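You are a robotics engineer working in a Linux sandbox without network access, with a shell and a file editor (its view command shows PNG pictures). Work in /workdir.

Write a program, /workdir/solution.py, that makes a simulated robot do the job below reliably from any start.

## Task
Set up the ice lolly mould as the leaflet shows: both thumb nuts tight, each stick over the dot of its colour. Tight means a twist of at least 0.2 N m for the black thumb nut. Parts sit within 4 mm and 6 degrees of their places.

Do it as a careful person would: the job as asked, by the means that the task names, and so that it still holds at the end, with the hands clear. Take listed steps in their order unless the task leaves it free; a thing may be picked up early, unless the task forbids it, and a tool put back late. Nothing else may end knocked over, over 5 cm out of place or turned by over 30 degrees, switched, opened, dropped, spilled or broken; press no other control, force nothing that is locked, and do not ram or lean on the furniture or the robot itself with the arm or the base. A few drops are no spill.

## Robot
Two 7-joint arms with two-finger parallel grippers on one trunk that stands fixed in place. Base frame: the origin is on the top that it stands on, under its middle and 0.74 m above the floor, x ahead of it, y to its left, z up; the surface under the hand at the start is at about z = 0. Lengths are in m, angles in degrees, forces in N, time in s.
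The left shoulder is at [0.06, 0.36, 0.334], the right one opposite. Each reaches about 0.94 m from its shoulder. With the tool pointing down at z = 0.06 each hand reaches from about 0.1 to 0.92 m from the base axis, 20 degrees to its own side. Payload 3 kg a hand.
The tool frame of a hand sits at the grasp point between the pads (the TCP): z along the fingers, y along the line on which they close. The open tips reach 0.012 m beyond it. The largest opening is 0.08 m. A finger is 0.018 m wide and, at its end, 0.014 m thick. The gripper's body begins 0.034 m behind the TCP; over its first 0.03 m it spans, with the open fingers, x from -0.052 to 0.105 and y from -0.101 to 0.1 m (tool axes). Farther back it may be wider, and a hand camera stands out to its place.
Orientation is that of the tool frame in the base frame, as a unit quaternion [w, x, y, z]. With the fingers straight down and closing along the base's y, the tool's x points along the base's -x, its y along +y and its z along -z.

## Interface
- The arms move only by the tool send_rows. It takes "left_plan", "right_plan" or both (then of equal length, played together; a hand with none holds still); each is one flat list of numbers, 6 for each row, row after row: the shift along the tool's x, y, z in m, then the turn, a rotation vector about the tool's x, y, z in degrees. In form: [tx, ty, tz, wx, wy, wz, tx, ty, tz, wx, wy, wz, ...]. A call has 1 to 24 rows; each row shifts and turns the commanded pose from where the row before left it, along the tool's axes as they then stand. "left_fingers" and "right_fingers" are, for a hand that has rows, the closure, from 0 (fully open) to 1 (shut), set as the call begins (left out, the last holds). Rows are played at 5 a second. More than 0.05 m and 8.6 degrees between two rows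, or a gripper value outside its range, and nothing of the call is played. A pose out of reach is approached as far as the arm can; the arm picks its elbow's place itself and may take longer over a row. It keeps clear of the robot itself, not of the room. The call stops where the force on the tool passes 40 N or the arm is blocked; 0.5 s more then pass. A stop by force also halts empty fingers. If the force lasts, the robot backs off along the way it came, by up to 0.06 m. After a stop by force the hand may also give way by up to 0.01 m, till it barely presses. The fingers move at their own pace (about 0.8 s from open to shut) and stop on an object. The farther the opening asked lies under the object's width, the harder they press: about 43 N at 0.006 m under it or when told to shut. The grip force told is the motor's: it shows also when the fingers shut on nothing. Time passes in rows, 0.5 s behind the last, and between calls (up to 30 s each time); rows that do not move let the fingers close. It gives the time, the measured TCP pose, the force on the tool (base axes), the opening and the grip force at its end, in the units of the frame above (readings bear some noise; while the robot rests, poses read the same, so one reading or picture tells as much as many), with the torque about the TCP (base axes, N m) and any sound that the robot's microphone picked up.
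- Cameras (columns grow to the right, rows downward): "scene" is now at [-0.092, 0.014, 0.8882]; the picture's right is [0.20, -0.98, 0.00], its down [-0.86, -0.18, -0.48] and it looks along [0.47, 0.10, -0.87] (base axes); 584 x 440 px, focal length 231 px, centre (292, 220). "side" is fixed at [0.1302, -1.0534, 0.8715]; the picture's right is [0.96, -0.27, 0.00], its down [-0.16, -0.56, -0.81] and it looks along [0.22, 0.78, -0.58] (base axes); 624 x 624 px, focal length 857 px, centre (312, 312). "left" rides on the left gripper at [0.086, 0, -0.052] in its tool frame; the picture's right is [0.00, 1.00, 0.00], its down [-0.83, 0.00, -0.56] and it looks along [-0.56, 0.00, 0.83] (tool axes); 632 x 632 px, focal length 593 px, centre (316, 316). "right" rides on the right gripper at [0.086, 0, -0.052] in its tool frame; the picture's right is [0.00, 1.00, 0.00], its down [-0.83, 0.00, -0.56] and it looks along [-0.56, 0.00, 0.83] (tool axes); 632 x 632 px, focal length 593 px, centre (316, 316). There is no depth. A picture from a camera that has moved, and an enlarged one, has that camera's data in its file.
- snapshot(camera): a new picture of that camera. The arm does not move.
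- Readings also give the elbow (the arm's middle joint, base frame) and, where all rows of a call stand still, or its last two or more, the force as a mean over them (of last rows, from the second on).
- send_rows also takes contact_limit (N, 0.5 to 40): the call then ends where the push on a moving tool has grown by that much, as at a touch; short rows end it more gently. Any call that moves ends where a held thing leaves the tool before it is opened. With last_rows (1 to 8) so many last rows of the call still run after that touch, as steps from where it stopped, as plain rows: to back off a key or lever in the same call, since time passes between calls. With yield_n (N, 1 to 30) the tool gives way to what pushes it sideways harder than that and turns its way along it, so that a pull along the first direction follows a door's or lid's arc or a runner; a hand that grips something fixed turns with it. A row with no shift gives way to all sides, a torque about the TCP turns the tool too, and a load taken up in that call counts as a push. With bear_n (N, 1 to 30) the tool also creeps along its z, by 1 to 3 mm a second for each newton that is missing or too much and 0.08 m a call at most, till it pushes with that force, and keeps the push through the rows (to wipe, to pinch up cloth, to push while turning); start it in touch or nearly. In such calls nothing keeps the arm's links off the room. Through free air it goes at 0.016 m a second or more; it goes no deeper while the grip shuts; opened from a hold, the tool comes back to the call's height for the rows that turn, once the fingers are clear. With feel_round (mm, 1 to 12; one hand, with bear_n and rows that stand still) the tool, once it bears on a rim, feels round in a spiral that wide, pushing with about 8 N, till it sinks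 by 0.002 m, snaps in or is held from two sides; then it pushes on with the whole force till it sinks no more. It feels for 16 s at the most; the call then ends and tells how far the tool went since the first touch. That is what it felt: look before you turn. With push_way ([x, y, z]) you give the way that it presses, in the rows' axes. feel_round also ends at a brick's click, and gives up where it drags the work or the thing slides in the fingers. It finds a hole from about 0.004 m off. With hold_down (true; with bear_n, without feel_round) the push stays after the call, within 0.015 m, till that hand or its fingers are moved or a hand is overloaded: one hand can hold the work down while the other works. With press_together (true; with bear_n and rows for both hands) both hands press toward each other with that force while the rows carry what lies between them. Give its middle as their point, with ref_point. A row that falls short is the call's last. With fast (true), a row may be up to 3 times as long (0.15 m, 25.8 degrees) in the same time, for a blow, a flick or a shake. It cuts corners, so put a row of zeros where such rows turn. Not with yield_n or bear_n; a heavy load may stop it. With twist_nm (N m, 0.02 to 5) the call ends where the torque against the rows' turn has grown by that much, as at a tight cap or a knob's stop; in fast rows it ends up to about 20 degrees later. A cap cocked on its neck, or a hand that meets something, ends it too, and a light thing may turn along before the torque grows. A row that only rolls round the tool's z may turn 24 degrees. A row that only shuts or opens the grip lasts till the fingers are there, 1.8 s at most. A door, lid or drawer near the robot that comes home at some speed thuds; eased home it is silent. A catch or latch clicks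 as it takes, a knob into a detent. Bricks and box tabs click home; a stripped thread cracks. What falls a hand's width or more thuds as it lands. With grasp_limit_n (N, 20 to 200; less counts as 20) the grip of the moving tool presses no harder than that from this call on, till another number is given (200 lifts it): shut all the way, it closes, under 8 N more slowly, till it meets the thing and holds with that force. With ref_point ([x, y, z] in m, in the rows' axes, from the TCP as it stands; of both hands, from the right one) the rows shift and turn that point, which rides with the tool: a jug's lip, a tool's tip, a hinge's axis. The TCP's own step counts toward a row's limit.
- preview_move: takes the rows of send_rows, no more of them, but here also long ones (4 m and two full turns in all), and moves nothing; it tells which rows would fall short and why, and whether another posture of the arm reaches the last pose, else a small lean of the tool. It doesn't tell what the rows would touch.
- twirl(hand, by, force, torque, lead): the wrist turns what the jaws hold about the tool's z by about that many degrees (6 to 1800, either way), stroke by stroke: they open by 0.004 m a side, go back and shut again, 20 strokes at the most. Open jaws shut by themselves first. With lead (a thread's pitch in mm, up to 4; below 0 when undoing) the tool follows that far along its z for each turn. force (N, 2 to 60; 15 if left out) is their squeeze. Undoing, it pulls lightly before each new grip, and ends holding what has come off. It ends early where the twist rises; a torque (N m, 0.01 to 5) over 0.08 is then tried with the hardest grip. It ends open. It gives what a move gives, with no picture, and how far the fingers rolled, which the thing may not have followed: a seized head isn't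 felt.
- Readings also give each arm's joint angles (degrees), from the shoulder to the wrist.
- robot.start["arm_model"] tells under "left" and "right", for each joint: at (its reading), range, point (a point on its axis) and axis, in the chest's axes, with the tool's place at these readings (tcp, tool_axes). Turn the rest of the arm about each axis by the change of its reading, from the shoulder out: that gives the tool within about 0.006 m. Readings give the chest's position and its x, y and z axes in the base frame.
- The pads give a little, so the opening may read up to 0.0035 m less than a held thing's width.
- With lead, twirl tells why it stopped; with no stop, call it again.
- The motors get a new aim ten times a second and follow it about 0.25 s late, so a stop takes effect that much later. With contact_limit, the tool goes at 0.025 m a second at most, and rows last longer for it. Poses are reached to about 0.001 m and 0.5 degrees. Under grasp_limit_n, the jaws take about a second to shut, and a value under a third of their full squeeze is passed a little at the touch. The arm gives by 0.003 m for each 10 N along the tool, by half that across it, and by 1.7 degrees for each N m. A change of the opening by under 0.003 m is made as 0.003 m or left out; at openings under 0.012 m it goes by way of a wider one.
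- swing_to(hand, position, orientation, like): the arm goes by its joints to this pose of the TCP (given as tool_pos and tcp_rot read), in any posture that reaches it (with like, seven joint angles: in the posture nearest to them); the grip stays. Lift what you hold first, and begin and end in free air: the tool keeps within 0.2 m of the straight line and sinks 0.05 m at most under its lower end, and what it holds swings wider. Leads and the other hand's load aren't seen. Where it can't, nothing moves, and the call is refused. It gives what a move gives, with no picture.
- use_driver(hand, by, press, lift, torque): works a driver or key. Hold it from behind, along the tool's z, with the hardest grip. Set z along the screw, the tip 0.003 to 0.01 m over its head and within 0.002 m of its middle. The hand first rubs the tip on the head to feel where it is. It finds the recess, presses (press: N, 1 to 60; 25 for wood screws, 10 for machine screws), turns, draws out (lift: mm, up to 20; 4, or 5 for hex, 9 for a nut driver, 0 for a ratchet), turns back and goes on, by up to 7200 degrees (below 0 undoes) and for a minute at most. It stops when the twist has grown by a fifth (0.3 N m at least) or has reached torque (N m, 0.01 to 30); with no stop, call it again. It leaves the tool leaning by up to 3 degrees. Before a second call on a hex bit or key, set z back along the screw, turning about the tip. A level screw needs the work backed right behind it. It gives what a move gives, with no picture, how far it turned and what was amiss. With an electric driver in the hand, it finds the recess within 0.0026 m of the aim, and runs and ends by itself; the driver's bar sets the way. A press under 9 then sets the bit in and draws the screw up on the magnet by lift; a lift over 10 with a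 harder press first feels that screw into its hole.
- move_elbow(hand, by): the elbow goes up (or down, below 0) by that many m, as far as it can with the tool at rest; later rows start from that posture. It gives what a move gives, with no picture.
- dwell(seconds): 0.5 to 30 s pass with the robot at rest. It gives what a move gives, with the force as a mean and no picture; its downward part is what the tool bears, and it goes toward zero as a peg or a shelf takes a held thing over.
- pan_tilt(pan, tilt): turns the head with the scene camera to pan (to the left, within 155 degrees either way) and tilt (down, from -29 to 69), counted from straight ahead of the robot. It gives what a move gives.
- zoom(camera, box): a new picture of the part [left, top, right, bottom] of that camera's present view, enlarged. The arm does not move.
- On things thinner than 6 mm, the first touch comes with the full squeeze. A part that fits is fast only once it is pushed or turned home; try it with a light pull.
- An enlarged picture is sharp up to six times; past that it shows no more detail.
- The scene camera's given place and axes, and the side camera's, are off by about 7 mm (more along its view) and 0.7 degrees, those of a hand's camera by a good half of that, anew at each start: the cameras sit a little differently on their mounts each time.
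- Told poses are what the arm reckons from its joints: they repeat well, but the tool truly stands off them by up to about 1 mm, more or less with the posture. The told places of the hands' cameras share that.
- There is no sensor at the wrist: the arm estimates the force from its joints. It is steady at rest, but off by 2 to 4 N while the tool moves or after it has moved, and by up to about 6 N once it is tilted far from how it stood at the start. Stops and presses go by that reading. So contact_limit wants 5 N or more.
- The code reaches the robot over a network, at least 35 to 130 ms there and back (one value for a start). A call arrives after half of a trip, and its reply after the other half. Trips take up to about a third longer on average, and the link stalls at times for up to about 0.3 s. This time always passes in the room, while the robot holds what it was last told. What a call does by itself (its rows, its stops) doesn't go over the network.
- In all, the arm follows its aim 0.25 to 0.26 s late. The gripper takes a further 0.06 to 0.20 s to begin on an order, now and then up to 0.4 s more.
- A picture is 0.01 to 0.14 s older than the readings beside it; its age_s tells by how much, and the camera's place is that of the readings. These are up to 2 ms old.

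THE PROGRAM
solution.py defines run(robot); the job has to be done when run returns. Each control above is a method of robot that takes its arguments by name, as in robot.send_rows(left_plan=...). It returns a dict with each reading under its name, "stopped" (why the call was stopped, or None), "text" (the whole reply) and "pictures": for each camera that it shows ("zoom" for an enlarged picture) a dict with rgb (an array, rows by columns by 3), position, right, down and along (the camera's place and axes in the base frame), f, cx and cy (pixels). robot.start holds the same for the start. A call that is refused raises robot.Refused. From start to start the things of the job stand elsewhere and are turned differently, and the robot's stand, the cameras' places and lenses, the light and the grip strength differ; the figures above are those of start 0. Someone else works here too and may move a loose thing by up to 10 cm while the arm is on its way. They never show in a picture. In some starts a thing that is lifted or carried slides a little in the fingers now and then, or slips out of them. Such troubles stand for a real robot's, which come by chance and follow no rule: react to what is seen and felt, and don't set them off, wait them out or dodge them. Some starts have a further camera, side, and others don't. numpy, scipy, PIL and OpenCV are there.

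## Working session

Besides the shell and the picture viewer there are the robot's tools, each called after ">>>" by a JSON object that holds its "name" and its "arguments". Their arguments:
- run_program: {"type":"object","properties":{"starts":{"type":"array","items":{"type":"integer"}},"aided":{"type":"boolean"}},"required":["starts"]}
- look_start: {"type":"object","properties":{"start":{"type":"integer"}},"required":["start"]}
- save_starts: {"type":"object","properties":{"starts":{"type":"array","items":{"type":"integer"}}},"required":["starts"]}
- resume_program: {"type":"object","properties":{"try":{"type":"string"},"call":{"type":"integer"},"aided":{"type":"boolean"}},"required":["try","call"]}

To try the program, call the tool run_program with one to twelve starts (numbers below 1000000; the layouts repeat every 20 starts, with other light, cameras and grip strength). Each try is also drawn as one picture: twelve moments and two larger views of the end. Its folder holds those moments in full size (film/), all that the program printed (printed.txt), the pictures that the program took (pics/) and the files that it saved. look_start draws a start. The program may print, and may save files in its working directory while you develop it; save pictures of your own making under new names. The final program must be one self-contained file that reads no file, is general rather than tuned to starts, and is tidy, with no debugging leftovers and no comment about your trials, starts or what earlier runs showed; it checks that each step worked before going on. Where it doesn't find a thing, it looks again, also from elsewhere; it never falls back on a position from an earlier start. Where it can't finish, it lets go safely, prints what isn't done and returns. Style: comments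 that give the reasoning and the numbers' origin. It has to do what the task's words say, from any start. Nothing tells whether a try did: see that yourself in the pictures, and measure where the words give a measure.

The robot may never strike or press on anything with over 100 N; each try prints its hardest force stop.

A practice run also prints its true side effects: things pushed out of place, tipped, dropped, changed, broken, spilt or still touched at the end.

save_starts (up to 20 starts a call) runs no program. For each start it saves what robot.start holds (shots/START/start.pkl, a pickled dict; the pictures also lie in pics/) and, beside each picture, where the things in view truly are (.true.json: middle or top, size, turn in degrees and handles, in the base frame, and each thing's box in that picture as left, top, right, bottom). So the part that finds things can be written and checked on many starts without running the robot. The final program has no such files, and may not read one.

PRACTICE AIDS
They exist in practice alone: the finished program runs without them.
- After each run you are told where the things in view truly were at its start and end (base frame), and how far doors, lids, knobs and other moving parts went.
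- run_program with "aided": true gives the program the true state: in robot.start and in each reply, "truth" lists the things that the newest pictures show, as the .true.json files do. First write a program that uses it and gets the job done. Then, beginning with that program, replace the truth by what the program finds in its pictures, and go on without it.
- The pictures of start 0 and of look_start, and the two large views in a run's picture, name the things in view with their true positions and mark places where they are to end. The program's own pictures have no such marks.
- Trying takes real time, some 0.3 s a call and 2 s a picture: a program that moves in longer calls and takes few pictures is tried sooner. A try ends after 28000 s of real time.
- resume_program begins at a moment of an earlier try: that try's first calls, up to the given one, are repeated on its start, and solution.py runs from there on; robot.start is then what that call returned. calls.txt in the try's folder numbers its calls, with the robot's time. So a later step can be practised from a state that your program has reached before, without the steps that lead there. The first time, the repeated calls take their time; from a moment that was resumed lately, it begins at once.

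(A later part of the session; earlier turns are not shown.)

>>> {"name": "run_program", "arguments": {"starts": [140,141,148,151,152,153,154,155,156,157,158,159]}}

```text
start 140: the program ran to its end; ended at 2021 s after 999 calls; force stops 1, the hardest at 40 N; side effects: none; picture: runs/033_start140/film.png
truly, at the start (base frame, m): lolly mould frame middle [0.291, 0.13, 0.056], turned -90.0 degrees; lolly mould cup middle [0.406, 0.235, 0.041], turned -138.0 degrees; lolly stick middle [0.317, -0.189, 0.055], turned -76.0 degrees; lolly mould cup middle [0.184, 0.13, 0.041], turned -27.0 degrees; lolly stick middle [0.38, -0.112, 0.055], turned -76.0 degrees; lolly mould cup middle [0.47, 0.14, 0.041], turned -50.0 degrees; lolly stick middle [0.331, -0.248, 0.055], turned -76.0 degrees; lolly mould cup middle [0.232, 0.587, 0.041], turned -52.0 degrees; lolly stick middle [0.394, -0.17, 0.055], turned -76.0 degrees; lolly mould cup middle [0.149, 0.223, 0.041], turned 168.0 degrees; lolly stick middle [0.409, -0.228, 0.055], turned -76.0 degrees; lolly mould cup middle [0.531, 0.546, 0.041], turned 179.0 degrees; lolly stick middle [0.302, -0.131, 0.055], turned -76.0 degrees; stick guide bar middle [0.327, -0.313, 0.034], turned 14.0 degrees; black thumb nut middle [0.203, -0.169, 0.028], turned -76.0 degrees; black thumb nut middle [0.223, -0.247, 0.028], turned -76.0 degrees
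truly, at the end (base frame, m): lolly mould frame middle [0.294, 0.128, 0.056], turned -90.0 degrees; lolly mould cup middle [0.294, 0.182, 0.05], turned -90.0 degrees; lolly stick middle [0.295, 0.111, 0.09], turned 90.0 degrees; lolly mould cup middle [0.295, 0.111, 0.05], turned -90.0 degrees; lolly stick middle [0.294, 0.183, 0.09], turned -91.0 degrees; lolly mould cup middle [0.294, 0.147, 0.05], turned -90.0 degrees; lolly stick middle [0.295, 0.074, 0.09], turned 91.0 degrees; lolly mould cup middle [0.294, 0.074, 0.05], turned 91.0 degrees; lolly stick middle [0.294, 0.219, 0.09], turned 90.0 degrees; lolly mould cup middle [0.294, 0.218, 0.05], turned 91.0 degrees; lolly stick middle [0.295, 0.147, 0.09], turned 90.0 degrees; lolly mould cup middle [0.294, 0.039, 0.05], turned 91.0 degrees; lolly stick middle [0.296, 0.039, 0.09], turned 89.0 degrees; stick guide bar middle [0.294, 0.129, 0.095], turned 90.0 degrees; black thumb nut middle [0.293, 0.254, 0.107], turned -168.0 degrees; black thumb nut middle [0.295, 0.002, 0.107], turned 33.0 degrees
Trouble: the yellow stick slipped out of the fingers.
Trouble: the green stick slipped out of the fingers.
Trouble: no loose green stick was found.
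Trouble: the green stick slipped out of the fingers.
Trouble: the left arm fell short: stopped in row 1 (left hand): the held thing left the tool; the commanded pose is now the measured one.
The mould is set up, and both nuts are tight.

start 141: the program ran to its end; ended at 1204 s after 708 calls; force stops 0; side effects: none; picture: runs/033_start141/film.png
truly, at the start (base frame, m): lolly mould frame middle [0.281, -0.211, 0.056], turned -88.0 degrees; lolly mould cup middle [0.122, -0.101, 0.041], turned 158.0 degrees; lolly stick middle [0.34, -0.493, 0.055], turned -78.0 degrees; lolly mould cup middle [0.127, 0.231, 0.041], turned -61.0 degrees; lolly stick middle [0.407, -0.419, 0.055], turned -78.0 degrees; lolly mould cup middle [0.407, -0.252, 0.041], turned 86.0 degrees; lolly stick middle [0.352, -0.552, 0.055], turned -78.0 degrees; lolly mould cup middle [0.524, 0.299, 0.041], turned 100.0 degrees; lolly stick middle [0.419, -0.477, 0.055], turned -78.0 degrees; lolly mould cup middle [0.141, 0.056, 0.041], turned -129.0 degrees; lolly stick middle [0.431, -0.536, 0.055], turned -78.0 degrees; lolly mould cup middle [0.312, 0.335, 0.041], turned 28.0 degrees; lolly stick middle [0.328, -0.435, 0.055], turned -78.0 degrees; stick guide bar middle [0.345, -0.618, 0.034], turned 12.0 degrees; black thumb nut middle [0.228, -0.468, 0.028], turned -78.0 degrees; black thumb nut middle [0.244, -0.547, 0.028], turned -78.0 degrees
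truly, at the end (base frame, m): lolly mould frame middle [0.28, -0.209, 0.056], turned -88.0 degrees; lolly mould cup middle [0.279, -0.192, 0.05], turned -88.0 degrees; lolly stick middle [0.28, -0.227, 0.09], turned -88.0 degrees; lolly mould cup middle [0.278, -0.156, 0.05], turned 92.0 degrees; lolly stick middle [0.278, -0.155, 0.09], turned -88.0 degrees; lolly mould cup middle [0.283, -0.299, 0.05], turned 93.0 degrees; lolly stick middle [0.281, -0.263, 0.09], turned -88.0 degrees; lolly stick middle [0.277, -0.119, 0.09], turned -88.0 degrees; lolly mould cup middle [0.281, -0.227, 0.05], turned -88.0 degrees; lolly stick middle [0.279, -0.191, 0.09], turned -88.0 degrees; lolly mould cup middle [0.277, -0.119, 0.05], turned -88.0 degrees; lolly stick middle [0.283, -0.299, 0.09], turned -88.0 degrees; stick guide bar middle [0.28, -0.209, 0.095], turned 92.0 degrees; black thumb nut middle [0.275, -0.083, 0.107], turned -100.0 degrees; black thumb nut middle [0.284, -0.335, 0.107], turned 20.0 degrees; pistachio praline middle [0.325, 0.9, 0.016], turned -50.0 degrees
The mould is set up, and both nuts are tight.

start 148: the program ran to its end; ended at 1378 s after 776 calls; force stops 0; side effects: none; picture: runs/033_start148/film.png
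truly, at the start (base frame, m): lolly mould frame middle [0.31, 0.203, 0.056], turned -91.0 degrees; lolly mould cup middle [0.285, 0.61, 0.045], turned -90.0 degrees; lolly stick middle [0.33, -0.092, 0.055], turned -93.0 degrees; lolly mould cup middle [0.353, 0.7, 0.041], turned -101.0 degrees; lolly stick middle [0.413, -0.036, 0.055], turned -93.0 degrees; lolly mould cup middle [0.436, 0.238, 0.041], turned 19.0 degrees; lolly stick middle [0.327, -0.152, 0.055], turned -93.0 degrees; lolly mould cup middle [0.439, 0.311, 0.041], turned 40.0 degrees; lolly stick middle [0.41, -0.096, 0.055], turned -93.0 degrees; lolly mould cup middle [0.405, 0.53, 0.045], turned -90.0 degrees; lolly stick middle [0.407, -0.156, 0.055], turned -93.0 degrees; lolly mould cup middle [0.405, 0.45, 0.045], turned -90.0 degrees; lolly stick middle [0.333, -0.032, 0.055], turned -93.0 degrees; stick guide bar middle [0.304, -0.213, 0.034], turned -3.0 degrees; black thumb nut middle [0.228, -0.039, 0.028], turned -93.0 degrees; black thumb nut middle [0.224, -0.119, 0.028], turned -93.0 degrees
truly, at the end (base frame, m): lolly mould frame middle [0.309, 0.203, 0.056], turned -91.0 degrees; lolly mould cup middle [0.309, 0.184, 0.05], turned 89.0 degrees; lolly stick middle [0.311, 0.292, 0.09], turned 88.0 degrees; lolly mould cup middle [0.31, 0.221, 0.05], turned 89.0 degrees; lolly stick middle [0.31, 0.256, 0.09], turned -92.0 degrees; lolly mould cup middle [0.31, 0.256, 0.05], turned 89.0 degrees; lolly stick middle [0.307, 0.149, 0.09], turned -92.0 degrees; lolly mould cup middle [0.311, 0.293, 0.05], turned 88.0 degrees; lolly stick middle [0.309, 0.184, 0.09], turned 89.0 degrees; lolly mould cup middle [0.308, 0.113, 0.05], turned 89.0 degrees; lolly stick middle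 [0.309, 0.22, 0.09], turned -91.0 degrees; lolly mould cup middle [0.308, 0.149, 0.05], turned 89.0 degrees; lolly stick middle [0.306, 0.112, 0.09], turned -92.0 degrees; stick guide bar middle [0.309, 0.202, 0.095], turned 89.0 degrees; black thumb nut middle [0.312, 0.329, 0.107], turned 78.0 degrees; black thumb nut middle [0.307, 0.077, 0.107], turned 154.0 degrees
The mould is set up, and both nuts are tight.

start 151: the program ran to its end; ended at 1372 s after 750 calls; force stops 0; side effects: none; picture: runs/033_start151/film.png
truly, at the start (base frame, m): lolly mould frame middle [0.262, -0.105, 0.056], turned -149.0 degrees; lolly mould cup middle [0.094, 0.103, 0.041], turned 73.0 degrees; lolly stick middle [0.345, -0.382, 0.055], turned -85.0 degrees; lolly mould cup middle [0.146, 0.222, 0.041], turned -40.0 degrees; lolly stick middle [0.419, -0.315, 0.055], turned -85.0 degrees; lolly mould cup middle [0.377, 0.065, 0.041], turned 177.0 degrees; lolly stick middle [0.35, -0.441, 0.055], turned -85.0 degrees; lolly mould cup middle [0.548, 0.319, 0.041], turned 20.0 degrees; lolly stick middle [0.425, -0.375, 0.055], turned -85.0 degrees; lolly mould cup middle [0.237, 0.44, 0.041], turned -58.0 degrees; lolly stick middle [0.43, -0.435, 0.055], turned -85.0 degrees; lolly mould cup middle [0.382, 0.423, 0.041], turned 158.0 degrees; lolly stick middle [0.34, -0.322, 0.055], turned -85.0 degrees; stick guide bar middle [0.335, -0.506, 0.034], turned 5.0 degrees; black thumb nut middle [0.236, -0.344, 0.028], turned -85.0 degrees; black thumb nut middle [0.243, -0.423, 0.028], turned -85.0 degrees
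truly, at the end (base frame, m): lolly mould frame middle [0.26, -0.102, 0.056], turned -149.0 degrees; lolly mould cup middle [0.306, -0.074, 0.05], turned 31.0 degrees; lolly stick middle [0.244, -0.112, 0.09], turned 32.0 degrees; lolly mould cup middle [0.275, -0.093, 0.05], turned 31.0 degrees; lolly stick middle [0.305, -0.075, 0.09], turned 32.0 degrees; lolly mould cup middle [0.336, -0.056, 0.05], turned -149.0 degrees; lolly stick middle [0.213, -0.131, 0.09], turned 32.0 degrees; lolly mould cup middle [0.183, -0.149, 0.05], turned -149.0 degrees; lolly stick middle [0.336, -0.056, 0.09], turned 32.0 degrees; lolly mould cup middle [0.244, -0.112, 0.05], turned 31.0 degrees; lolly stick middle [0.274, -0.094, 0.09], turned 32.0 degrees; lolly mould cup middle [0.214, -0.13, 0.05], turned 31.0 degrees; lolly stick middle [0.183, -0.15, 0.09], turned 31.0 degrees; stick guide bar middle [0.259, -0.103, 0.095], turned 31.0 degrees; black thumb nut middle [0.152, -0.167, 0.107], turned -99.0 degrees; black thumb nut middle [0.367, -0.037, 0.107], turned 174.0 degrees
Trouble: the right arm fell short: None.
The mould is set up, and both nuts are tight.

start 152: the program ran to its end; ended at 1312 s after 740 calls; force stops 0; side effects: none; picture: runs/033_start152/film.png
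truly, at the start (base frame, m): lolly mould frame middle [0.347, 0.206, 0.056], turned -90.0 degrees; lolly mould cup middle [0.181, 0.43, 0.041], turned 171.0 degrees; lolly stick middle [0.284, -0.088, 0.055], turned -98.0 degrees; lolly mould cup middle [0.285, 0.53, 0.045], turned -90.0 degrees; lolly stick middle [0.371, -0.039, 0.055], turned -98.0 degrees; lolly mould cup middle [0.225, 0.198, 0.041], turned -171.0 degrees; lolly stick middle [0.275, -0.147, 0.055], turned -98.0 degrees; lolly mould cup middle [0.15, 0.696, 0.041], turned -93.0 degrees; lolly stick middle [0.363, -0.099, 0.055], turned -98.0 degrees; lolly mould cup middle [0.35, 0.734, 0.041], turned -82.0 degrees; lolly stick middle [0.354, -0.158, 0.055], turned -98.0 degrees; lolly mould cup middle [0.457, 0.085, 0.041], turned 139.0 degrees; lolly stick middle [0.292, -0.028, 0.055], turned -98.0 degrees; stick guide bar middle [0.247, -0.206, 0.034], turned -8.0 degrees; black thumb nut middle [0.186, -0.026, 0.028], turned -98.0 degrees; black thumb nut middle [0.175, -0.105, 0.028], turned -98.0 degrees
truly, at the end (base frame, m): lolly mould frame middle [0.347, 0.206, 0.056], turned -90.0 degrees; lolly mould cup middle [0.347, 0.26, 0.05], turned 90.0 degrees; lolly stick middle [0.348, 0.188, 0.09], turned 90.0 degrees; lolly mould cup middle [0.347, 0.189, 0.05], turned 90.0 degrees; lolly stick middle [0.349, 0.26, 0.09], turned 89.0 degrees; lolly mould cup middle [0.347, 0.224, 0.05], turned -90.0 degrees; lolly stick middle [0.347, 0.152, 0.09], turned 89.0 degrees; lolly mould cup middle [0.347, 0.116, 0.05], turned 90.0 degrees; lolly stick middle [0.348, 0.295, 0.09], turned -91.0 degrees; lolly mould cup middle [0.347, 0.152, 0.05], turned 90.0 degrees; lolly stick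 middle [0.348, 0.224, 0.09], turned 89.0 degrees; lolly mould cup middle [0.347, 0.296, 0.05], turned 90.0 degrees; lolly stick middle [0.347, 0.116, 0.09], turned -90.0 degrees; stick guide bar middle [0.348, 0.206, 0.095], turned 90.0 degrees; black thumb nut middle [0.348, 0.332, 0.107], turned 101.0 degrees; black thumb nut middle [0.347, 0.08, 0.107], turned -122.0 degrees
The mould is set up, and both nuts are tight.

start 153: the program ran to its end; ended at 1348 s after 801 calls; force stops 0; side effects: none; picture: runs/033_start153/film.png
truly, at the start (base frame, m): lolly mould frame middle [0.352, -0.016, 0.056], turned -169.0 degrees; lolly mould cup middle [0.302, 0.404, 0.045], turned -89.0 degrees; lolly stick middle [0.371, -0.28, 0.055], turned -100.0 degrees; lolly mould cup middle [0.159, 0.115, 0.041], turned -3.0 degrees; lolly stick middle [0.46, -0.234, 0.055], turned -100.0 degrees; lolly mould cup middle [0.191, 0.284, 0.041], turned -105.0 degrees; lolly stick middle [0.361, -0.339, 0.055], turned -100.0 degrees; lolly mould cup middle [0.342, 0.529, 0.041], turned -97.0 degrees; lolly stick middle [0.45, -0.293, 0.055], turned -100.0 degrees; lolly mould cup middle [0.583, 0.4, 0.041], turned 111.0 degrees; lolly stick middle [0.44, -0.352, 0.055], turned -100.0 degrees; lolly mould cup middle [0.223, 0.129, 0.041], turned 43.0 degrees; lolly stick middle [0.381, -0.221, 0.055], turned -100.0 degrees; stick guide bar middle [0.331, -0.398, 0.034], turned -10.0 degrees; black thumb nut middle [0.275, -0.216, 0.028], turned -100.0 degrees; black thumb nut middle [0.262, -0.295, 0.028], turned -100.0 degrees
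truly, at the end (base frame, m): lolly mould frame middle [0.349, -0.013, 0.056], turned -172.0 degrees; lolly mould cup middle [0.402, -0.005, 0.05], turned 8.0 degrees; lolly stick middle [0.33, -0.015, 0.09], turned -173.0 degrees; lolly mould cup middle [0.331, -0.016, 0.05], turned 8.0 degrees; lolly stick middle [0.403, -0.006, 0.09], turned 8.0 degrees; lolly mould cup middle [0.26, -0.025, 0.05], turned -172.0 degrees; lolly stick middle [0.295, -0.019, 0.09], turned -173.0 degrees; lolly mould cup middle [0.366, -0.011, 0.05], turned 8.0 degrees; lolly stick middle [0.438, -0.001, 0.09], turned 8.0 degrees; lolly mould cup middle [0.438, -0.001, 0.05], turned 8.0 degrees; lolly stick middle [0.367, -0.011, 0.09], turned 7.0 degrees; lolly mould cup middle [0.296, -0.021, 0.05], turned 8.0 degrees; lolly stick middle [0.259, -0.024, 0.09], turned -173.0 degrees; stick guide bar middle [0.349, -0.013, 0.095], turned -172.0 degrees; black thumb nut middle [0.224, -0.03, 0.107], turned -75.0 degrees; black thumb nut middle [0.474, 0.005, 0.107], turned -15.0 degrees
The mould is set up, and both nuts are tight.

start 154: the program ran to its end; ended at 1225 s after 749 calls; force stops 0; side effects: none; picture: runs/033_start154/film.png
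truly, at the start (base frame, m): lolly mould frame middle [0.342, -0.119, 0.056], turned 175.0 degrees; lolly mould cup middle [0.28, 0.047, 0.041], turned -125.0 degrees; lolly stick middle [0.358, -0.375, 0.055], turned -111.0 degrees; lolly mould cup middle [0.381, 0.389, 0.041], turned 27.0 degrees; lolly stick middle [0.454, -0.348, 0.055], turned -111.0 degrees; lolly mould cup middle [0.205, -0.016, 0.041], turned 93.0 degrees; lolly stick middle [0.336, -0.431, 0.055], turned -111.0 degrees; lolly mould cup middle [0.405, 0.31, 0.045], turned -90.0 degrees; lolly stick middle [0.433, -0.404, 0.055], turned -111.0 degrees; lolly mould cup middle [0.236, 0.398, 0.041], turned 69.0 degrees; lolly stick middle [0.411, -0.46, 0.055], turned -111.0 degrees; lolly mould cup middle [0.442, 0.036, 0.041], turned 127.0 degrees; lolly stick middle [0.38, -0.319, 0.055], turned -111.0 degrees; stick guide bar middle [0.295, -0.483, 0.034], turned -21.0 degrees; black thumb nut middle [0.277, -0.293, 0.028], turned -111.0 degrees; black thumb nut middle [0.248, -0.368, 0.028], turned -111.0 degrees
truly, at the end (base frame, m): lolly mould frame middle [0.341, -0.118, 0.056], turned 175.0 degrees; lolly mould cup middle [0.43, -0.126, 0.05], turned 175.0 degrees; lolly stick middle [0.322, -0.116, 0.09], turned 175.0 degrees; lolly mould cup middle [0.252, -0.111, 0.05], turned -5.0 degrees; lolly stick middle [0.393, -0.123, 0.09], turned -5.0 degrees; lolly mould cup middle [0.394, -0.122, 0.05], turned 175.0 degrees; lolly stick middle [0.286, -0.114, 0.09], turned -5.0 degrees; lolly mould cup middle [0.358, -0.12, 0.05], turned 175.0 degrees; lolly stick middle [0.43, -0.126, 0.09], turned -5.0 degrees; lolly mould cup middle [0.287, -0.114, 0.05], turned -5.0 degrees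; lolly stick middle [0.358, -0.12, 0.09], turned -5.0 degrees; lolly mould cup middle [0.323, -0.117, 0.05], turned -5.0 degrees; lolly stick middle [0.251, -0.11, 0.09], turned -5.0 degrees; stick guide bar middle [0.34, -0.118, 0.095], turned -5.0 degrees; black thumb nut middle [0.215, -0.108, 0.107], turned 48.0 degrees; black thumb nut middle [0.466, -0.128, 0.107], turned -40.0 degrees
The mould is set up, and both nuts are tight.

start 155: the program ran to its end; ended at 1293 s after 767 calls; force stops 0; side effects: none; picture: runs/033_start155/film.png
truly, at the start (base frame, m): lolly mould frame middle [0.325, -0.175, 0.056], turned -90.0 degrees; lolly mould cup middle [0.33, 0.312, 0.041], turned -59.0 degrees; lolly stick middle [0.352, -0.498, 0.055], turned -109.0 degrees; lolly mould cup middle [0.285, 0.13, 0.045], turned -90.0 degrees; lolly stick middle [0.447, -0.467, 0.055], turned -109.0 degrees; lolly mould cup middle [0.445, -0.175, 0.041], turned 59.0 degrees; lolly stick middle [0.332, -0.555, 0.055], turned -109.0 degrees; lolly mould cup middle [0.405, 0.21, 0.045], turned -90.0 degrees; lolly stick middle [0.427, -0.524, 0.055], turned -109.0 degrees; lolly mould cup middle [0.13, -0.077, 0.041], turned 9.0 degrees; lolly stick middle [0.408, -0.581, 0.055], turned -109.0 degrees; lolly mould cup middle [0.159, -0.218, 0.041], turned -81.0 degrees; lolly stick middle [0.371, -0.442, 0.055], turned -109.0 degrees; stick guide bar middle [0.293, -0.608, 0.034], turned -19.0 degrees; black thumb nut middle [0.267, -0.42, 0.028], turned -109.0 degrees; black thumb nut middle [0.242, -0.496, 0.028], turned -109.0 degrees
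truly, at the end (base frame, m): lolly mould frame middle [0.326, -0.172, 0.056], turned -89.0 degrees; lolly mould cup middle [0.325, -0.118, 0.05], turned -89.0 degrees; lolly stick middle [0.326, -0.19, 0.09], turned -88.0 degrees; lolly mould cup middle [0.325, -0.083, 0.05], turned -89.0 degrees; lolly stick middle [0.326, -0.119, 0.09], turned 91.0 degrees; lolly mould cup middle [0.326, -0.154, 0.05], turned -89.0 degrees; lolly stick middle [0.328, -0.227, 0.09], turned -89.0 degrees; lolly mould cup middle [0.328, -0.263, 0.05], turned -89.0 degrees; lolly stick middle [0.325, -0.082, 0.09], turned -88.0 degrees; lolly mould cup middle [0.327, -0.19, 0.05], turned -89.0 degrees; lolly stick middle [0.326, -0.154, 0.09], turned 92.0 degrees; lolly mould cup middle [0.327, -0.227, 0.05], turned -89.0 degrees; lolly stick middle [0.328, -0.263, 0.09], turned -88.0 degrees; stick guide bar middle [0.326, -0.172, 0.095], turned 91.0 degrees; black thumb nut middle [0.328, -0.298, 0.107], turned -65.0 degrees; black thumb nut middle [0.323, -0.046, 0.107], turned -20.0 degrees
Trouble: the right arm fell short: None.
The mould is set up, and both nuts are tight.

start 156: the program ran to its end; ended at 1431 s after 811 calls; force stops 0; side effects: none; picture: runs/033_start156/film.png
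truly, at the start (base frame, m): lolly mould frame middle [0.365, -0.234, 0.056], turned -87.0 degrees; lolly mould cup middle [0.328, 0.297, 0.041], turned 128.0 degrees; lolly stick middle [0.286, -0.542, 0.055], turned -100.0 degrees; lolly mould cup middle [0.108, -0.102, 0.041], turned -159.0 degrees; lolly stick middle [0.376, -0.497, 0.055], turned -100.0 degrees; lolly mould cup middle [0.236, -0.124, 0.041], turned -8.0 degrees; lolly stick middle [0.275, -0.601, 0.055], turned -100.0 degrees; lolly mould cup middle [0.355, 0.16, 0.045], turned -90.0 degrees; lolly stick middle [0.365, -0.556, 0.055], turned -100.0 degrees; lolly mould cup middle [0.207, -0.193, 0.041], turned -82.0 degrees; lolly stick middle [0.354, -0.615, 0.055], turned -100.0 degrees; lolly mould cup middle [0.173, -0.116, 0.041], turned -10.0 degrees; lolly stick middle [0.297, -0.483, 0.055], turned -100.0 degrees; stick guide bar middle [0.245, -0.659, 0.034], turned -10.0 degrees; black thumb nut middle [0.191, -0.477, 0.028], turned -100.0 degrees; black thumb nut middle [0.177, -0.555, 0.028], turned -100.0 degrees
truly, at the end (base frame, m): lolly mould frame middle [0.363, -0.233, 0.056], turned -87.0 degrees; lolly mould cup middle [0.358, -0.144, 0.05], turned 93.0 degrees; lolly stick middle [0.364, -0.251, 0.09], turned -87.0 degrees; lolly mould cup middle [0.368, -0.323, 0.05], turned -87.0 degrees; lolly stick middle [0.36, -0.179, 0.09], turned 93.0 degrees; lolly mould cup middle [0.361, -0.18, 0.05], turned 93.0 degrees; lolly stick middle [0.366, -0.287, 0.09], turned -86.0 degrees; lolly mould cup middle [0.362, -0.216, 0.05], turned -87.0 degrees; lolly stick middle [0.358, -0.143, 0.09], turned 94.0 degrees; lolly mould cup middle [0.366, -0.287, 0.05], turned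 93.0 degrees; lolly stick middle [0.362, -0.216, 0.09], turned 93.0 degrees; lolly mould cup middle [0.364, -0.251, 0.05], turned 93.0 degrees; lolly stick middle [0.367, -0.323, 0.09], turned 93.0 degrees; stick guide bar middle [0.363, -0.233, 0.095], turned 93.0 degrees; black thumb nut middle [0.37, -0.359, 0.107], turned -48.0 degrees; black thumb nut middle [0.357, -0.107, 0.107], turned -24.0 degrees
The mould is set up, and both nuts are tight.

start 157: the program ran to its end; ended at 1780 s after 824 calls; force stops 0; side effects: none; picture: runs/033_start157/film.png
truly, at the start (base frame, m): lolly mould frame middle [0.31, 0.219, 0.056], turned 0.0 degrees; lolly mould cup middle [0.171, 0.469, 0.021], turned -179.0 degrees; lolly stick middle [0.287, -0.036, 0.055], turned -67.0 degrees; lolly mould cup middle [0.267, 0.718, 0.041], turned 66.0 degrees; lolly stick middle [0.337, 0.05, 0.055], turned -67.0 degrees; lolly mould cup middle [0.3, 0.485, 0.045], turned -90.0 degrees; lolly stick middle [0.31, -0.091, 0.055], turned -67.0 degrees; lolly mould cup middle [0.42, 0.645, 0.045], turned -90.0 degrees; lolly stick middle [0.36, -0.005, 0.055], turned -67.0 degrees; lolly mould cup middle [0.42, 0.565, 0.045], turned -90.0 degrees; lolly stick middle [0.384, -0.061, 0.055], turned -67.0 degrees; lolly mould cup middle [0.42, 0.485, 0.045], turned -90.0 degrees; lolly stick middle [0.263, 0.019, 0.055], turned -67.0 degrees; stick guide bar middle [0.316, -0.157, 0.034], turned 23.0 degrees; black thumb nut middle [0.172, -0.033, 0.028], turned -67.0 degrees; black thumb nut middle [0.202, -0.107, 0.028], turned -67.0 degrees
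truly, at the end (base frame, m): lolly mould frame middle [0.309, 0.219, 0.056], turned 1.0 degrees; lolly mould cup middle [0.219, 0.218, 0.05], turned 1.0 degrees; lolly stick middle [0.327, 0.219, 0.09], turned 1.0 degrees; lolly mould cup middle [0.291, 0.218, 0.05], turned 1.0 degrees; lolly stick middle [0.255, 0.219, 0.09], turned 1.0 degrees; lolly mould cup middle [0.255, 0.218, 0.05], turned -179.0 degrees; lolly stick middle [0.363, 0.219, 0.09], turned 1.0 degrees; lolly mould cup middle [0.327, 0.219, 0.05], turned 0.0 degrees; lolly stick middle [0.219, 0.218, 0.09], turned 1.0 degrees; lolly mould cup middle [0.363, 0.22, 0.05], turned -179.0 degrees; lolly stick middle [0.291, 0.219, 0.09], turned 1.0 degrees; lolly mould cup middle [0.399, 0.22, 0.05], turned -179.0 degrees; lolly stick middle [0.399, 0.221, 0.09], turned -180.0 degrees; stick guide bar middle [0.309, 0.219, 0.095], turned -179.0 degrees; black thumb nut middle [0.183, 0.217, 0.107], turned -80.0 degrees; black thumb nut middle [0.435, 0.221, 0.107], turned -3.0 degrees
Trouble: the cup is not where it was.
Trouble: the cup is not where it was.
The mould is set up, and both nuts are tight.

start 158: the program ran to its end; ended at 1543 s after 877 calls; force stops 0; side effects: none; picture: runs/033_start158/film.png
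truly, at the start (base frame, m): lolly mould frame middle [0.16, -0.134, 0.056], turned 3.0 degrees; lolly mould cup middle [0.411, -0.007, 0.041], turned -44.0 degrees; lolly stick middle [0.355, -0.364, 0.055], turned -89.0 degrees; lolly mould cup middle [0.204, 0.024, 0.041], turned 3.0 degrees; lolly stick middle [0.434, -0.302, 0.055], turned -89.0 degrees; lolly mould cup middle [0.113, 0.238, 0.041], turned 6.0 degrees; lolly stick middle [0.356, -0.424, 0.055], turned -89.0 degrees; lolly mould cup middle [0.426, 0.407, 0.041], turned -178.0 degrees; lolly stick middle [0.435, -0.362, 0.055], turned -89.0 degrees; lolly mould cup middle [0.328, -0.029, 0.041], turned -77.0 degrees; lolly stick middle [0.436, -0.422, 0.055], turned -89.0 degrees; lolly mould cup middle [0.43, -0.146, 0.041], turned 112.0 degrees; lolly stick middle [0.354, -0.304, 0.055], turned -89.0 degrees; stick guide bar middle [0.337, -0.487, 0.034], turned 1.0 degrees; black thumb nut middle [0.249, -0.319, 0.028], turned -89.0 degrees; black thumb nut middle [0.25, -0.399, 0.028], turned -89.0 degrees
truly, at the end (base frame, m): lolly mould frame middle [0.159, -0.133, 0.056], turned 4.0 degrees; lolly mould cup middle [0.212, -0.13, 0.05], turned 4.0 degrees; lolly stick middle [0.177, -0.133, 0.09], turned -176.0 degrees; lolly mould cup middle [0.177, -0.133, 0.05], turned -176.0 degrees; lolly stick middle [0.105, -0.136, 0.09], turned 4.0 degrees; lolly mould cup middle [0.07, -0.139, 0.05], turned -176.0 degrees; lolly stick middle [0.14, -0.135, 0.09], turned 3.0 degrees; lolly mould cup middle [0.141, -0.135, 0.05], turned -176.0 degrees; lolly stick middle [0.069, -0.138, 0.09], turned -177.0 degrees; lolly mould cup middle [0.105, -0.136, 0.05], turned 4.0 degrees; lolly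 stick middle [0.213, -0.13, 0.09], turned 4.0 degrees; lolly mould cup middle [0.248, -0.127, 0.05], turned 4.0 degrees; lolly stick middle [0.249, -0.127, 0.09], turned -177.0 degrees; stick guide bar middle [0.159, -0.133, 0.095], turned -177.0 degrees; black thumb nut middle [0.033, -0.141, 0.107], turned 33.0 degrees; black thumb nut middle [0.285, -0.125, 0.107], turned 164.0 degrees
Trouble: the right arm fell short: None.
Trouble: the thumb nut slipped out of the fingers.
The mould is set up, and both nuts are tight.

start 159: the program ran to its end; ended at 1379 s after 765 calls; force stops 0; side effects: none; picture: runs/033_start159/film.png
truly, at the start (base frame, m): lolly mould frame middle [0.272, 0.221, 0.056], turned -143.0 degrees; lolly mould cup middle [0.494, 0.693, 0.041], turned -138.0 degrees; lolly stick middle [0.307, -0.073, 0.055], turned -66.0 degrees; lolly mould cup middle [0.235, 0.716, 0.041], turned 173.0 degrees; lolly stick middle [0.355, 0.015, 0.055], turned -66.0 degrees; lolly mould cup middle [0.172, 0.465, 0.041], turned -126.0 degrees; lolly stick middle [0.331, -0.128, 0.055], turned -66.0 degrees; lolly mould cup middle [0.412, 0.705, 0.041], turned 6.0 degrees; lolly stick middle [0.379, -0.04, 0.055], turned -66.0 degrees; lolly mould cup middle [0.405, 0.53, 0.045], turned -90.0 degrees; lolly stick middle [0.404, -0.094, 0.055], turned -66.0 degrees; lolly mould cup middle [0.472, 0.289, 0.041], turned 92.0 degrees; lolly stick middle [0.282, -0.018, 0.055], turned -66.0 degrees; stick guide bar middle [0.339, -0.193, 0.034], turned 24.0 degrees; black thumb nut middle [0.192, -0.073, 0.028], turned -66.0 degrees; black thumb nut middle [0.225, -0.146, 0.028], turned -66.0 degrees
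truly, at the end (base frame, m): lolly mould frame middle [0.271, 0.219, 0.056], turned -143.0 degrees; lolly mould cup middle [0.343, 0.273, 0.05], turned -143.0 degrees; lolly stick middle [0.256, 0.208, 0.09], turned 37.0 degrees; lolly mould cup middle [0.257, 0.208, 0.05], turned 37.0 degrees; lolly stick middle [0.314, 0.251, 0.09], turned 37.0 degrees; lolly mould cup middle [0.228, 0.187, 0.05], turned -144.0 degrees; lolly stick middle [0.285, 0.23, 0.09], turned 37.0 degrees; lolly mould cup middle [0.314, 0.251, 0.05], turned 37.0 degrees; lolly stick middle [0.343, 0.272, 0.09], turned 37.0 degrees; lolly mould cup middle [0.286, 0.23, 0.05], turned -144.0 degrees; lolly stick middle [0.228, 0.187, 0.09], turned 37.0 degrees; lolly mould cup middle [0.199, 0.166, 0.05], turned 37.0 degrees; lolly stick middle [0.198, 0.165, 0.09], turned 36.0 degrees; stick guide bar middle [0.271, 0.22, 0.095], turned -143.0 degrees; black thumb nut middle [0.17, 0.144, 0.107], turned 172.0 degrees; black thumb nut middle [0.372, 0.295, 0.107], turned -45.0 degrees
Trouble: the cup is not where it was.
The mould is set up, and both nuts are tight.
```

```bash
cd /workdir; cp final.py solution.py; ./tr 033
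```

```text
== runs/033_start140
1 #640 [PLAN yellow stick left 0.0 0.0 0 0 0] the yellow stick slipped out of the fingers
1 #781 [PLAN green stick left 0.0 0.2 0 0 1] the green stick slipped out of the fingers
1 #841 [] no loose green stick was found
1 #913 [PLAN green stick left 0.1 0.2 0 0 1] the green stick slipped out of the fingers
1 #915 [] the left arm fell short: stopped in row 1 (left hand): the held thing left the tool
== runs/033_start141
== runs/033_start148
== runs/033_start151
1 #209 [PLAN cup right 6.7 2.2 -20 0 2] the right arm fell short: None
== runs/033_start152
== runs/033_start153
== runs/033_start154
== runs/033_start155
1 #276 [PLAN thumb nut right 4.0 1.3 20 0 1] the right arm fell short: None
== runs/033_start156
== runs/033_start157
2 #160 [PLAN cup left 1.7 2.2 25 0 2] the cup is not where it was
== runs/033_start158
1 #204 [DETOUR cup right 6.2 1.8 -20 True] the right arm fell short: None
1 #466 [PLAN thumb nut left 0.9 4.6 0 0 0] the thumb nut slipped out of the fingers
== runs/033_start159
1 #191 [PLAN cup left 1.5 4.7 20 0 3] the cup is not where it was
```

```bash
cd /workdir; cmp final.py solution.py && echo same; grep -n "!!" runs/033_start140/log.txt | grep -v "changed by as much" | cut -c1-330 | grep -v "twirl" | head -20; echo; grep -n "twirl" runs/033_start140/log.txt | cut -c1-420 | grep -i "stopped" | head
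```

```text
same
261:  #192 303.4 (414) send_rows l {'contact_limit': 6} p[0.2908, 0.0753, 0.0929] F[0.4, 0.9, 1.2] g0.0449/34.6 q[60, 3, -9, 159, -10, 24, -28] !! stopped in row 12 (left hand): the force on the tool passed its limit at 40 N (the readings are from after the stop); the commanded pose is now the measured one
922:  #640 1231.6 (1915) send_rows l  p[0.3044, -0.1359, 0.1266] F[-1.0, 1.0, -0.8] g0.0/27.1 q[61, 20, 3, 124, -3, 39, 80] !! stopped in row 3 (left hand): the held thing left the tool; the commanded pose is now the measured one
1113:  #781 1447.0 (2215) send_rows l  p[0.3326, -0.2575, 0.1277] F[-0.3, 0.3, 1.2] g0.0/26.4 q[65, 38, 2, 94, -3, 52, 81] !! stopped in row 3 (left hand): the held thing left the tool; the commanded pose is now the measured one
1263:  #915 1864.7 (2821) send_rows l  p[0.3333, -0.2582, 0.1293] F[0.9, 1.9, 0.0] g0.0/27.3 q[66, 38, 1, 94, -1, 53, -100] !! stopped in row 1 (left hand): the held thing left the tool; the commanded pose is now the measured one

505:  #363 752.8 (1115) twirl r {'by': 150, 'torque': 0.32, 'lead': 1.25} p[0.293, 0.0038, 0.1137] F[0.7, 0.0, -1.6] g0.0406/0.1 q[24, 7, 32, 150, -10, 24, -41] !! fingers rolled: 48.0 strokes: 2 stopped: the twist at the wrist rose to the torque asked for
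782:  #547 1113.7 (1732) twirl r {'by': 150, 'torque': 0.32, 'lead': 1.25} p[0.2943, 0.2543, 0.1134] F[1.4, -0.9, -0.6] g0.0386/0.0 q[38, 41, 35, 101, -31, 47, -84] !! fingers rolled: 21.0 strokes: 2 stopped: the twist at the wrist rose to the torque asked for
```

```bash
cd /workdir; ./ln 033_start140 180 200; echo ......; ./ln 033_start140 779 850 | cut -c1-170; echo ....; ./ln 033_start140 905 920
```

```text
#180 281.4 rows l {'lim': 200 'fingers': 1.0} p[0.2315 0.5874 0.0847] F[0.9 2.4 0.5] g0.0452/35.6 q[-128 -43 91 167 81 54 16]
#181 282.2 rows l  p[0.2315 0.5874 0.0848] F[0.8 2.5 0.5] g0.0452/35.0 q[-128 -43 91 167 81 54 16]
#183 283.5 rows l  p[0.2317 0.5869 0.1152] F[0.0 -1.6 -0.7] g0.0452/35.2 q[-121 -46 80 168 74 58 21]
#184 285.3 rows l  p[0.2186 0.6047 0.2349] F[1.2 1.8 0.7] g0.0452/34.6 q[-115 -59 55 164 53 78 26]
#185 291.1 swing_to l  p[0.2921 0.0642 0.2343] F[0.0 1.1 1.3] g0.0449/34.4 q[62 -17 -8 151 -10 54 -28]
#186 291.9 rows l  p[0.2924 0.0643 0.2343] F[0.0 1.1 1.2] g0.0449/34.9 q[62 -17 -8 151 -10 54 -28]
DRIFT cup 9 [0.13 0.15 0.13]
held cup [ 1.4  0.3 -3.1] [0.9 3.5 1. ] [0.7  0.58]
base frame (291.5 129.8 0.0 y90.9 t0.0) (291.8 129.9 -0.4 y89.9 t0.1) 0.99
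miss [ 0.44  5.   76.68]
#188 296.4 rows l {'contact_limit': 8} p[0.2914 0.0744 0.1589] F[-1.1 0.4 -0.7] g0.0449/34.5 q[61 -10 -9 158 -11 36 -28]
#189 297.2 rows l  p[0.2913 0.0746 0.1587] F[-1.1 0.4 -0.7] g0.0449/34.7 q[61 -10 -9 158 -11 36 -28]
DRIFT cup 9 [0.05 0.07 0.09]
held cup [-0.1  0.   0.1] [ 0.1 -0.1  0.1] [0.7 0.7]
base frame (291.8 129.9 0.0 y89.9 t0.0) (291.6 129.9 -0.1 y89.9 t0.0) 0.98
miss [0.22 0.52 0.35]
#191 300.2 rows l {'contact_limit': 6} p[0.2914 0.0741 0.1479] F[0.5 0.9 -0.5] g0.0449/34.6 q[61 -8 -9 159 -11 34 -28]
entry (0 0) 8.1
#192 303.4 rows l {'contact_limit': 6} p[0.2908 0.0753 0.0929] F[0.4 0.9 1.2] g0.0449/34.6 q[60 3 -9 159 -10 24 -28] !! stopped in row 12 (left hand): the force on the tool passed its limit at 40 N (the readings are from after the
lowered (-1.0 -0.5 2.9 y-0.3 t0.6)
#193 304.4 rows l {'lim': 200 'fingers': 0.325} p[0.2907 0.0754 0.0928] F[0.3 1.0 1.7] g0.0541/0.1 q[60 3 -9 159 -10 24 -28]
#194 305.6 rows l  p[0.2908 0.0758 0.1229] F[-0.4 1.6 -0.6] g0.0541/0.0 q[60 -3 -8 159 -10 30 -29]
#195 306.9 rows l  p[0.2931 0.0653 0.235] F[-0.3 -0.7 -1.0] g0.0541/0.0 q[60 -17 -6 151 -9 55 -29]
#196 307.7 rows l  p[0.2932 0.0651 0.2346] F[-0.2 -0.7 -1.1] g0.0541/0.0 q[60 -17 -6 151 -9 55 -29]
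sits cup (-0.7 0.0 0.1 y0.2 t0.3) 0.97
PLAN cup right 4.3 0.7 -10 0 5 (0.0 0.0 -11.0 y0.0 t0.0) (150.3 224.3 81.9 y168.0 t0.0)
#198 309.0 rows r {'lim': 200 'fingers': 0.238} p[0.2368 -0.8437 0.318] F[0.0 -1.1 0.1] g0.0611/0.0 q[30 -15 -95 116 -15 75 0]
#199 311.7 swing_to l  p[0.5072 0.4187 0.2983] F[0.2 1.9 -0.7] g0.0541/0.0 q[42 -15 -48 134 -11 65 -15]
#200 314.6 swing_to l  p[0.2373 0.8434 0.3176] F[1.1 0.0 -1.3] g0.0541/0.1 q[30 -15 -95 116 -15 75 0]
......
#779 1445.8 rows l  p[0.3325 -0.2559 0.0972] F[0.8 2.3 0.5] g0.0059/34.7 q[65 40 2 94 -3 49 81]
#781 1447.0 rows l  p[0.3326 -0.2575 0.1277] F[-0.3 0.3 1.2] g0.0/26.4 q[65 38 2 94 -3 52 81] !! stopped in row 3 (left hand): the held thing left the tool
TROUBLE the green stick slipped out of the fingers
#782 1448.0 rows l {'lim': 200 'fingers': 0.887} p[0.3326 -0.2575 0.1276] F[-0.3 0.4 1.1] g0.0099/0.0 q[65 38 2 94 -3 52 81]
#784 1449.5 rows l  p[0.333 -0.2593 0.1625] F[-0.5 1.2 -1.2] g0.0099/0.0 q[65 35 2 93 -2 56 81]
#785 1451.7 swing_to l  p[0.4677 0.2548 0.4683] F[0.4 1.2 1.9] g0.0099/0.0 q[18 -9 1 106 -10 107 24]
#786 1453.9 swing_to l  p[0.3217 0.5705 0.5282] F[-0.6 2.3 0.2] g0.0099/0.1 q[-26 -19 -1 110 -18 120 -32]
#787 1454.7 rows l  p[0.3221 0.5701 0.5282] F[-0.6 2.2 0.3] g0.0099/0.1 q[-26 -19 -1 110 -18 120 -32]
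#789 1456.5 swing_to l  p[0.3223 0.3198 0.5281] F[0.0 1.8 2.4] g0.0099/0.1 q[6 -28 0 116 4 126 7]
#790 1457.3 rows l  p[0.3219 0.3195 0.528] F[0.9 2.5 2.5] g0.0099/0.1 q[6 -28 0 116 4 126 7]
#792 1459.4 swing_to l  p[0.3218 0.0699 0.528] F[-0.2 0.9 1.9] g0.0099/0.0 q[42 -12 -5 103 21 116 41]
#793 1460.2 rows l  p[0.3218 0.07 0.528] F[-0.2 0.9 2.0] g0.0099/0.1 q[42 -12 -5 103 21 116 42]
#795 1462.5 swing_to l  p[0.4975 0.4744 0.4459] F[0.9 0.8 0.1] g0.0099/0.0 q[38 -14 -52 110 3 96 21]
#796 1464.5 swing_to l  p[0.2363 0.844 0.3178] F[1.9 1.3 0.9] g0.0099/0.2 q[30 -16 -95 116 -15 75 0]
#797 1468.8 swing_to r  p[0.3219 -0.6701 0.5285] F[2.2 -2.4 -2.5] g0.0149/0.0 q[-37 -10 -1 101 -22 116 -42]
#798 1469.6 rows r  p[0.3219 -0.6701 0.5285] F[2.5 -2.3 -2.6] g0.0149/0.1 q[-37 -10 -1 101 -22 116 -42]
#800 1471.3 swing_to r  p[0.3225 -0.4199 0.5279] F[-0.6 -5.5 -3.1] g0.0149/0.1 q[-10 -27 1 115 -6 126 -11]
#801 1472.0 rows r  p[0.3227 -0.4203 0.5279] F[-0.7 -5.6 -2.8] g0.0149/0.1 q[-10 -27 1 115 -5 126 -11]
#803 1473.9 swing_to r  p[0.3219 -0.1697 0.5281] F[0.2 -2.8 -2.8] g0.0149/0.1 q[24 -21 1 111 16 121 30]
#804 1474.7 rows r  p[0.322 -0.1702 0.5282] F[0.4 -2.8 -2.9] g0.0149/0.1 q[24 -21 0 111 16 121 30]
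review frame (294.1 129.9 0.0 y91.1 t0.0) (294.7 128.2 -0.2 y90.2 t0.0) 0.989010989010989
#806 1487.8 swing_to r  p[0.3376 -0.2629 0.2323] F[1.6 -1.0 0.0] g0.0149/0.1 q[18 -23 1 156 1 69 0]
#807 1488.6 rows r  p[0.3378 -0.2628 0.2326] F[1.6 -0.8 -0.2] g0.0149/0.1 q[18 -23 1 156 1 69 0]
#809 1492.8 swing_to r  p[0.4208 -0.3191 0.2083] F[1.7 1.1 -2.1] g0.0149/0.1 q[9 -19 -4 158 3 44 -141]
#810 1493.6 rows r  p[0.4208 -0.3191 0.2083] F[1.6 1.1 -1.9] g0.0149/0.1 q[9 -19 -4 158 3 44 -141]
#812 1499.2 swing_to r  p[0.3329 -0.2154 0.2267] F[1.6 -1.3 -1.3] g0.0149/0.0 q[-32 -63 59 165 62 76 60]
#813 1500.0 rows r  p[0.333 -0.2154 0.2269] F[1.5 -1.3 -1.2] g0.0149/0.0 q[-32 -63 59 165 62 76 60]
INSPECT green stick [ 341. -262.   20.] 3 (331.6 -257.4 106.0 y99.4 t5.0) 0.61
#815 1531.5 swing_to r  p[0.3119 0.0872 0.2267] F[1.7 -1.9 -1.3] g0.0149/0.0 q[61 7 0 124 0 59 0]
#816 1532.3 rows r  p[0.3117 0.0873 0.2274] F[1.7 -1.6 -1.2] g0.0149/0.1 q[61 7 0 124 0 59 0]
#818 1535.4 swing_to r  p[0.3794 0.1132 0.2272] F[0.1 -1.8 -0.5] g0.0149/0.0 q[57 10 1 122 -14 46 -93]
#819 1536.2 rows r  p[0.3793 0.1132 0.2273] F[0.3 -1.7 -0.4] g0.0149/0.2 q[57 10 1 122 -14 46 -93]
#821 1541.5 swing_to r  p[0.298 0.1583 0.2273] F[1.5 -2.2 -1.9] g0.0149/0.1 q[58 10 6 122 12 46 94]
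#822 1542.3 rows r  p[0.298 0.1583 0.2273] F[1.5 -2.4 -2.1] g0.0149/0.0 q[58 10 6 122 12 46 94]
INSPECT green stick [335. 128.  20.] 3 (289.9 148.4 178.4 y-136.8 t2.8) 0.39
#824 1575.3 swing_to r  p[0.2371 0.0846 0.2278] F[1.5 -1.0 -2.3] g0.0149/0.0 q[77 1 -9 132 1 57 0]
#825 1576.1 rows r  p[0.237 0.0846 0.2277] F[1.4 -0.9 -2.3] g0.0149/0.1 q[77 1 -9 132 1 57 0]
#827 1579.2 swing_to r  p[0.3012 0.1182 0.2275] F[0.3 -2.0 -3.9] g0.0149/0.1 q[70 5 -5 130 -13 44 -94]
#828 1580.0 rows r  p[0.3008 0.1182 0.2272] F[0.1 -1.8 -3.7] g0.0149/0.1 q[70 5 -5 130 -13 44 -93]
#830 1585.3 swing_to r  p[0.2143 0.1523 0.2272] F[2.7 -2.1 -2.6] g0.0149/0.2 q[74 5 -3 130 14 44 92]
#831 1586.1 rows r  p[0.2146 0.1522 0.227] F[2.4 -2.4 -2.5] g0.0149/0.1 q[74 5 -3 130 14 44 92]
INSPECT green stick [255. 128.  20.] 3 (272.5 151.5 79.2 y-120.1 t143.4) 0.4
#833 1618.5 swing_to r  p[0.3078 -0.0102 0.2272] F[2.0 -0.5 -1.5] g0.0149/0.0 q[52 -6 3 141 1 55 0]
#834 1619.3 rows r  p[0.3076 -0.0099 0.2271] F[2.2 -0.6 -1.5] g0.0149/0.1 q[52 -6 3 141 1 55 0]
#836 1622.3 swing_to r  p[0.3777 0.0081 0.2272] F[-1.4 0.7 -1.8] g0.0149/0.1 q[51 -3 0 139 -15 42 -92]
#837 1623.1 rows r  p[0.3777 0.0081 0.2272] F[-1.5 0.8 -1.7] g0.0149/0.1 q[51 -2 0 139 -15 42 -92]
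#839 1628.3 swing_to r  p[0.3023 0.0616 0.2276] F[2.2 -1.3 -0.7] g0.0149/0.0 q[48 -3 10 139 15 42 92]
#840 1629.1 rows r  p[0.3021 0.0616 0.2275] F[2.5 -1.3 -0.9] g0.0149/0.1 q[48 -3 10 139 15 42 92]
INSPECT green stick [335.  28.  20.] 3 0 0
STOCK leaflet(535.0 131.0 0.0 y0.0 t0.0) frame(294.7 128.2 0.0 y90.2 t0.0) cup holder(345.6 430.0 20.0 y89.9 t0.0) tray(309.1 -230.5 20.0 y-76.3 t0.0)
TROUBLE no loose green stick was found
#842 1657.3 swing_to r  p[0.4551 -0.0429 0.3439] F[1.0 0.0 -2.4] g0.0149/0.0 q[38 -9 0 127 0 59 46]
#843 1660.1 swing_to r  p[0.5512 -0.4942 0.3706] F[0.7 -0.3 -1.5] g0.0149/0.0 q[31 -11 -44 122 -7 67 22]
#844 1662.3 swing_to r  p[0.2363 -0.843 0.3181] F[-0.1 -2.1 -2.2] g0.0149/0.1 q[29 -16 -94 116 -15 75 1]
#845 1665.7 swing_to l  p[0.3926 0.6201 0.5286] F[-0.8 1.5 1.3] g0.0099/0.1 q[-19 -4 -9 94 -18 120 -33]
#846 1666.5 rows l  p[0.3922 0.6202 0.5287] F[-0.8 1.5 1.4] g0.0099/0.1 q[-19 -4 -10 94 -18 120 -33]
#848 1668.3 swing_to l  p[0.3921 0.3696 0.5286] F[0.7 1.7 -0.3] g0.0099/0.1 q[-4 -16 2 105 -1 125 -2]
#849 1669.1 rows l  p[0.3922 0.3698 0.5285] F[0.6 1.7 -0.3] g0.0099/0.1 q[-4 -16 2 105 -1 125 -2]
....
see green stick (331.6 -257.4 106.0 y99.4 t5.0) (332.9 -256.5 105.7 y103.0 t4.0) 1.0 True
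#906 1857.5 rows l  p[0.3333 -0.2581 0.1328] F[0.3 1.9 -0.8] g0.0221/0.2 q[66 38 0 93 -1 53 -100]
#907 1858.3 rows l  p[0.3333 -0.2581 0.1328] F[0.3 1.9 -0.9] g0.0221/0.1 q[66 38 0 93 -1 53 -100]
see green stick (332.9 -256.5 105.7 y103.0 t4.0) (332.3 -256.4 105.7 y103.2 t3.7) 1.0 True
 both (332.7 -256.3 106.1 y103.3 t3.7)
#909 1860.9 rows l {'contact_limit': 8} p[0.333 -0.2562 0.0984] F[-0.8 2.4 -0.1] g0.0221/0.0 q[66 40 0 94 -1 50 -100]
#910 1862.1 rows l {'lim': 200 'fingers': 1.0} p[0.333 -0.2561 0.0985] F[-1.5 2.7 -0.5] g0.0059/35.1 q[66 40 0 94 -1 50 -100]
#911 1862.9 rows l  p[0.333 -0.2561 0.0985] F[-1.6 2.8 -0.5] g0.0059/34.8 q[66 40 0 94 -1 49 -100]
#913 1864.2 rows l  p[0.3333 -0.258 0.1283] F[0.6 1.0 -0.6] g0.0007/0.0 q[66 38 1 94 -1 52 -100]
TROUBLE the green stick slipped out of the fingers
#915 1864.7 rows l  p[0.3333 -0.2582 0.1293] F[0.9 1.9 0.0] g0.0/27.3 q[66 38 1 94 -1 53 -100] !! stopped in row 1 (left hand): the held thing left the tool
TROUBLE the left arm fell short: stopped in row 1 (left hand): the held thing left the tool
#916 1865.7 rows l {'lim': 200 'fingers': 0.887} p[0.3332 -0.258 0.1292] F[0.8 1.9 -0.3] g0.0099/0.0 q[66 38 1 94 -1 53 -100]
#918 1867.4 rows l  p[0.3439 -0.2833 0.1639] F[0.1 1.2 -0.9] g0.0099/0.1 q[65 40 1 84 -2 60 -100]
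#919 1869.8 swing_to l  p[0.4434 0.2913 0.5754] F[1.5 0.7 -0.5] g0.0099/0.0 q[13 -11 3 93 -11 121 -70]
#920 1872.2 swing_to l  p[0.3618 0.6602 0.5283] F[0.7 0.0 1.0] g0.0099/0.2 q[-38 -6 3 96 -20 117 -39]
```

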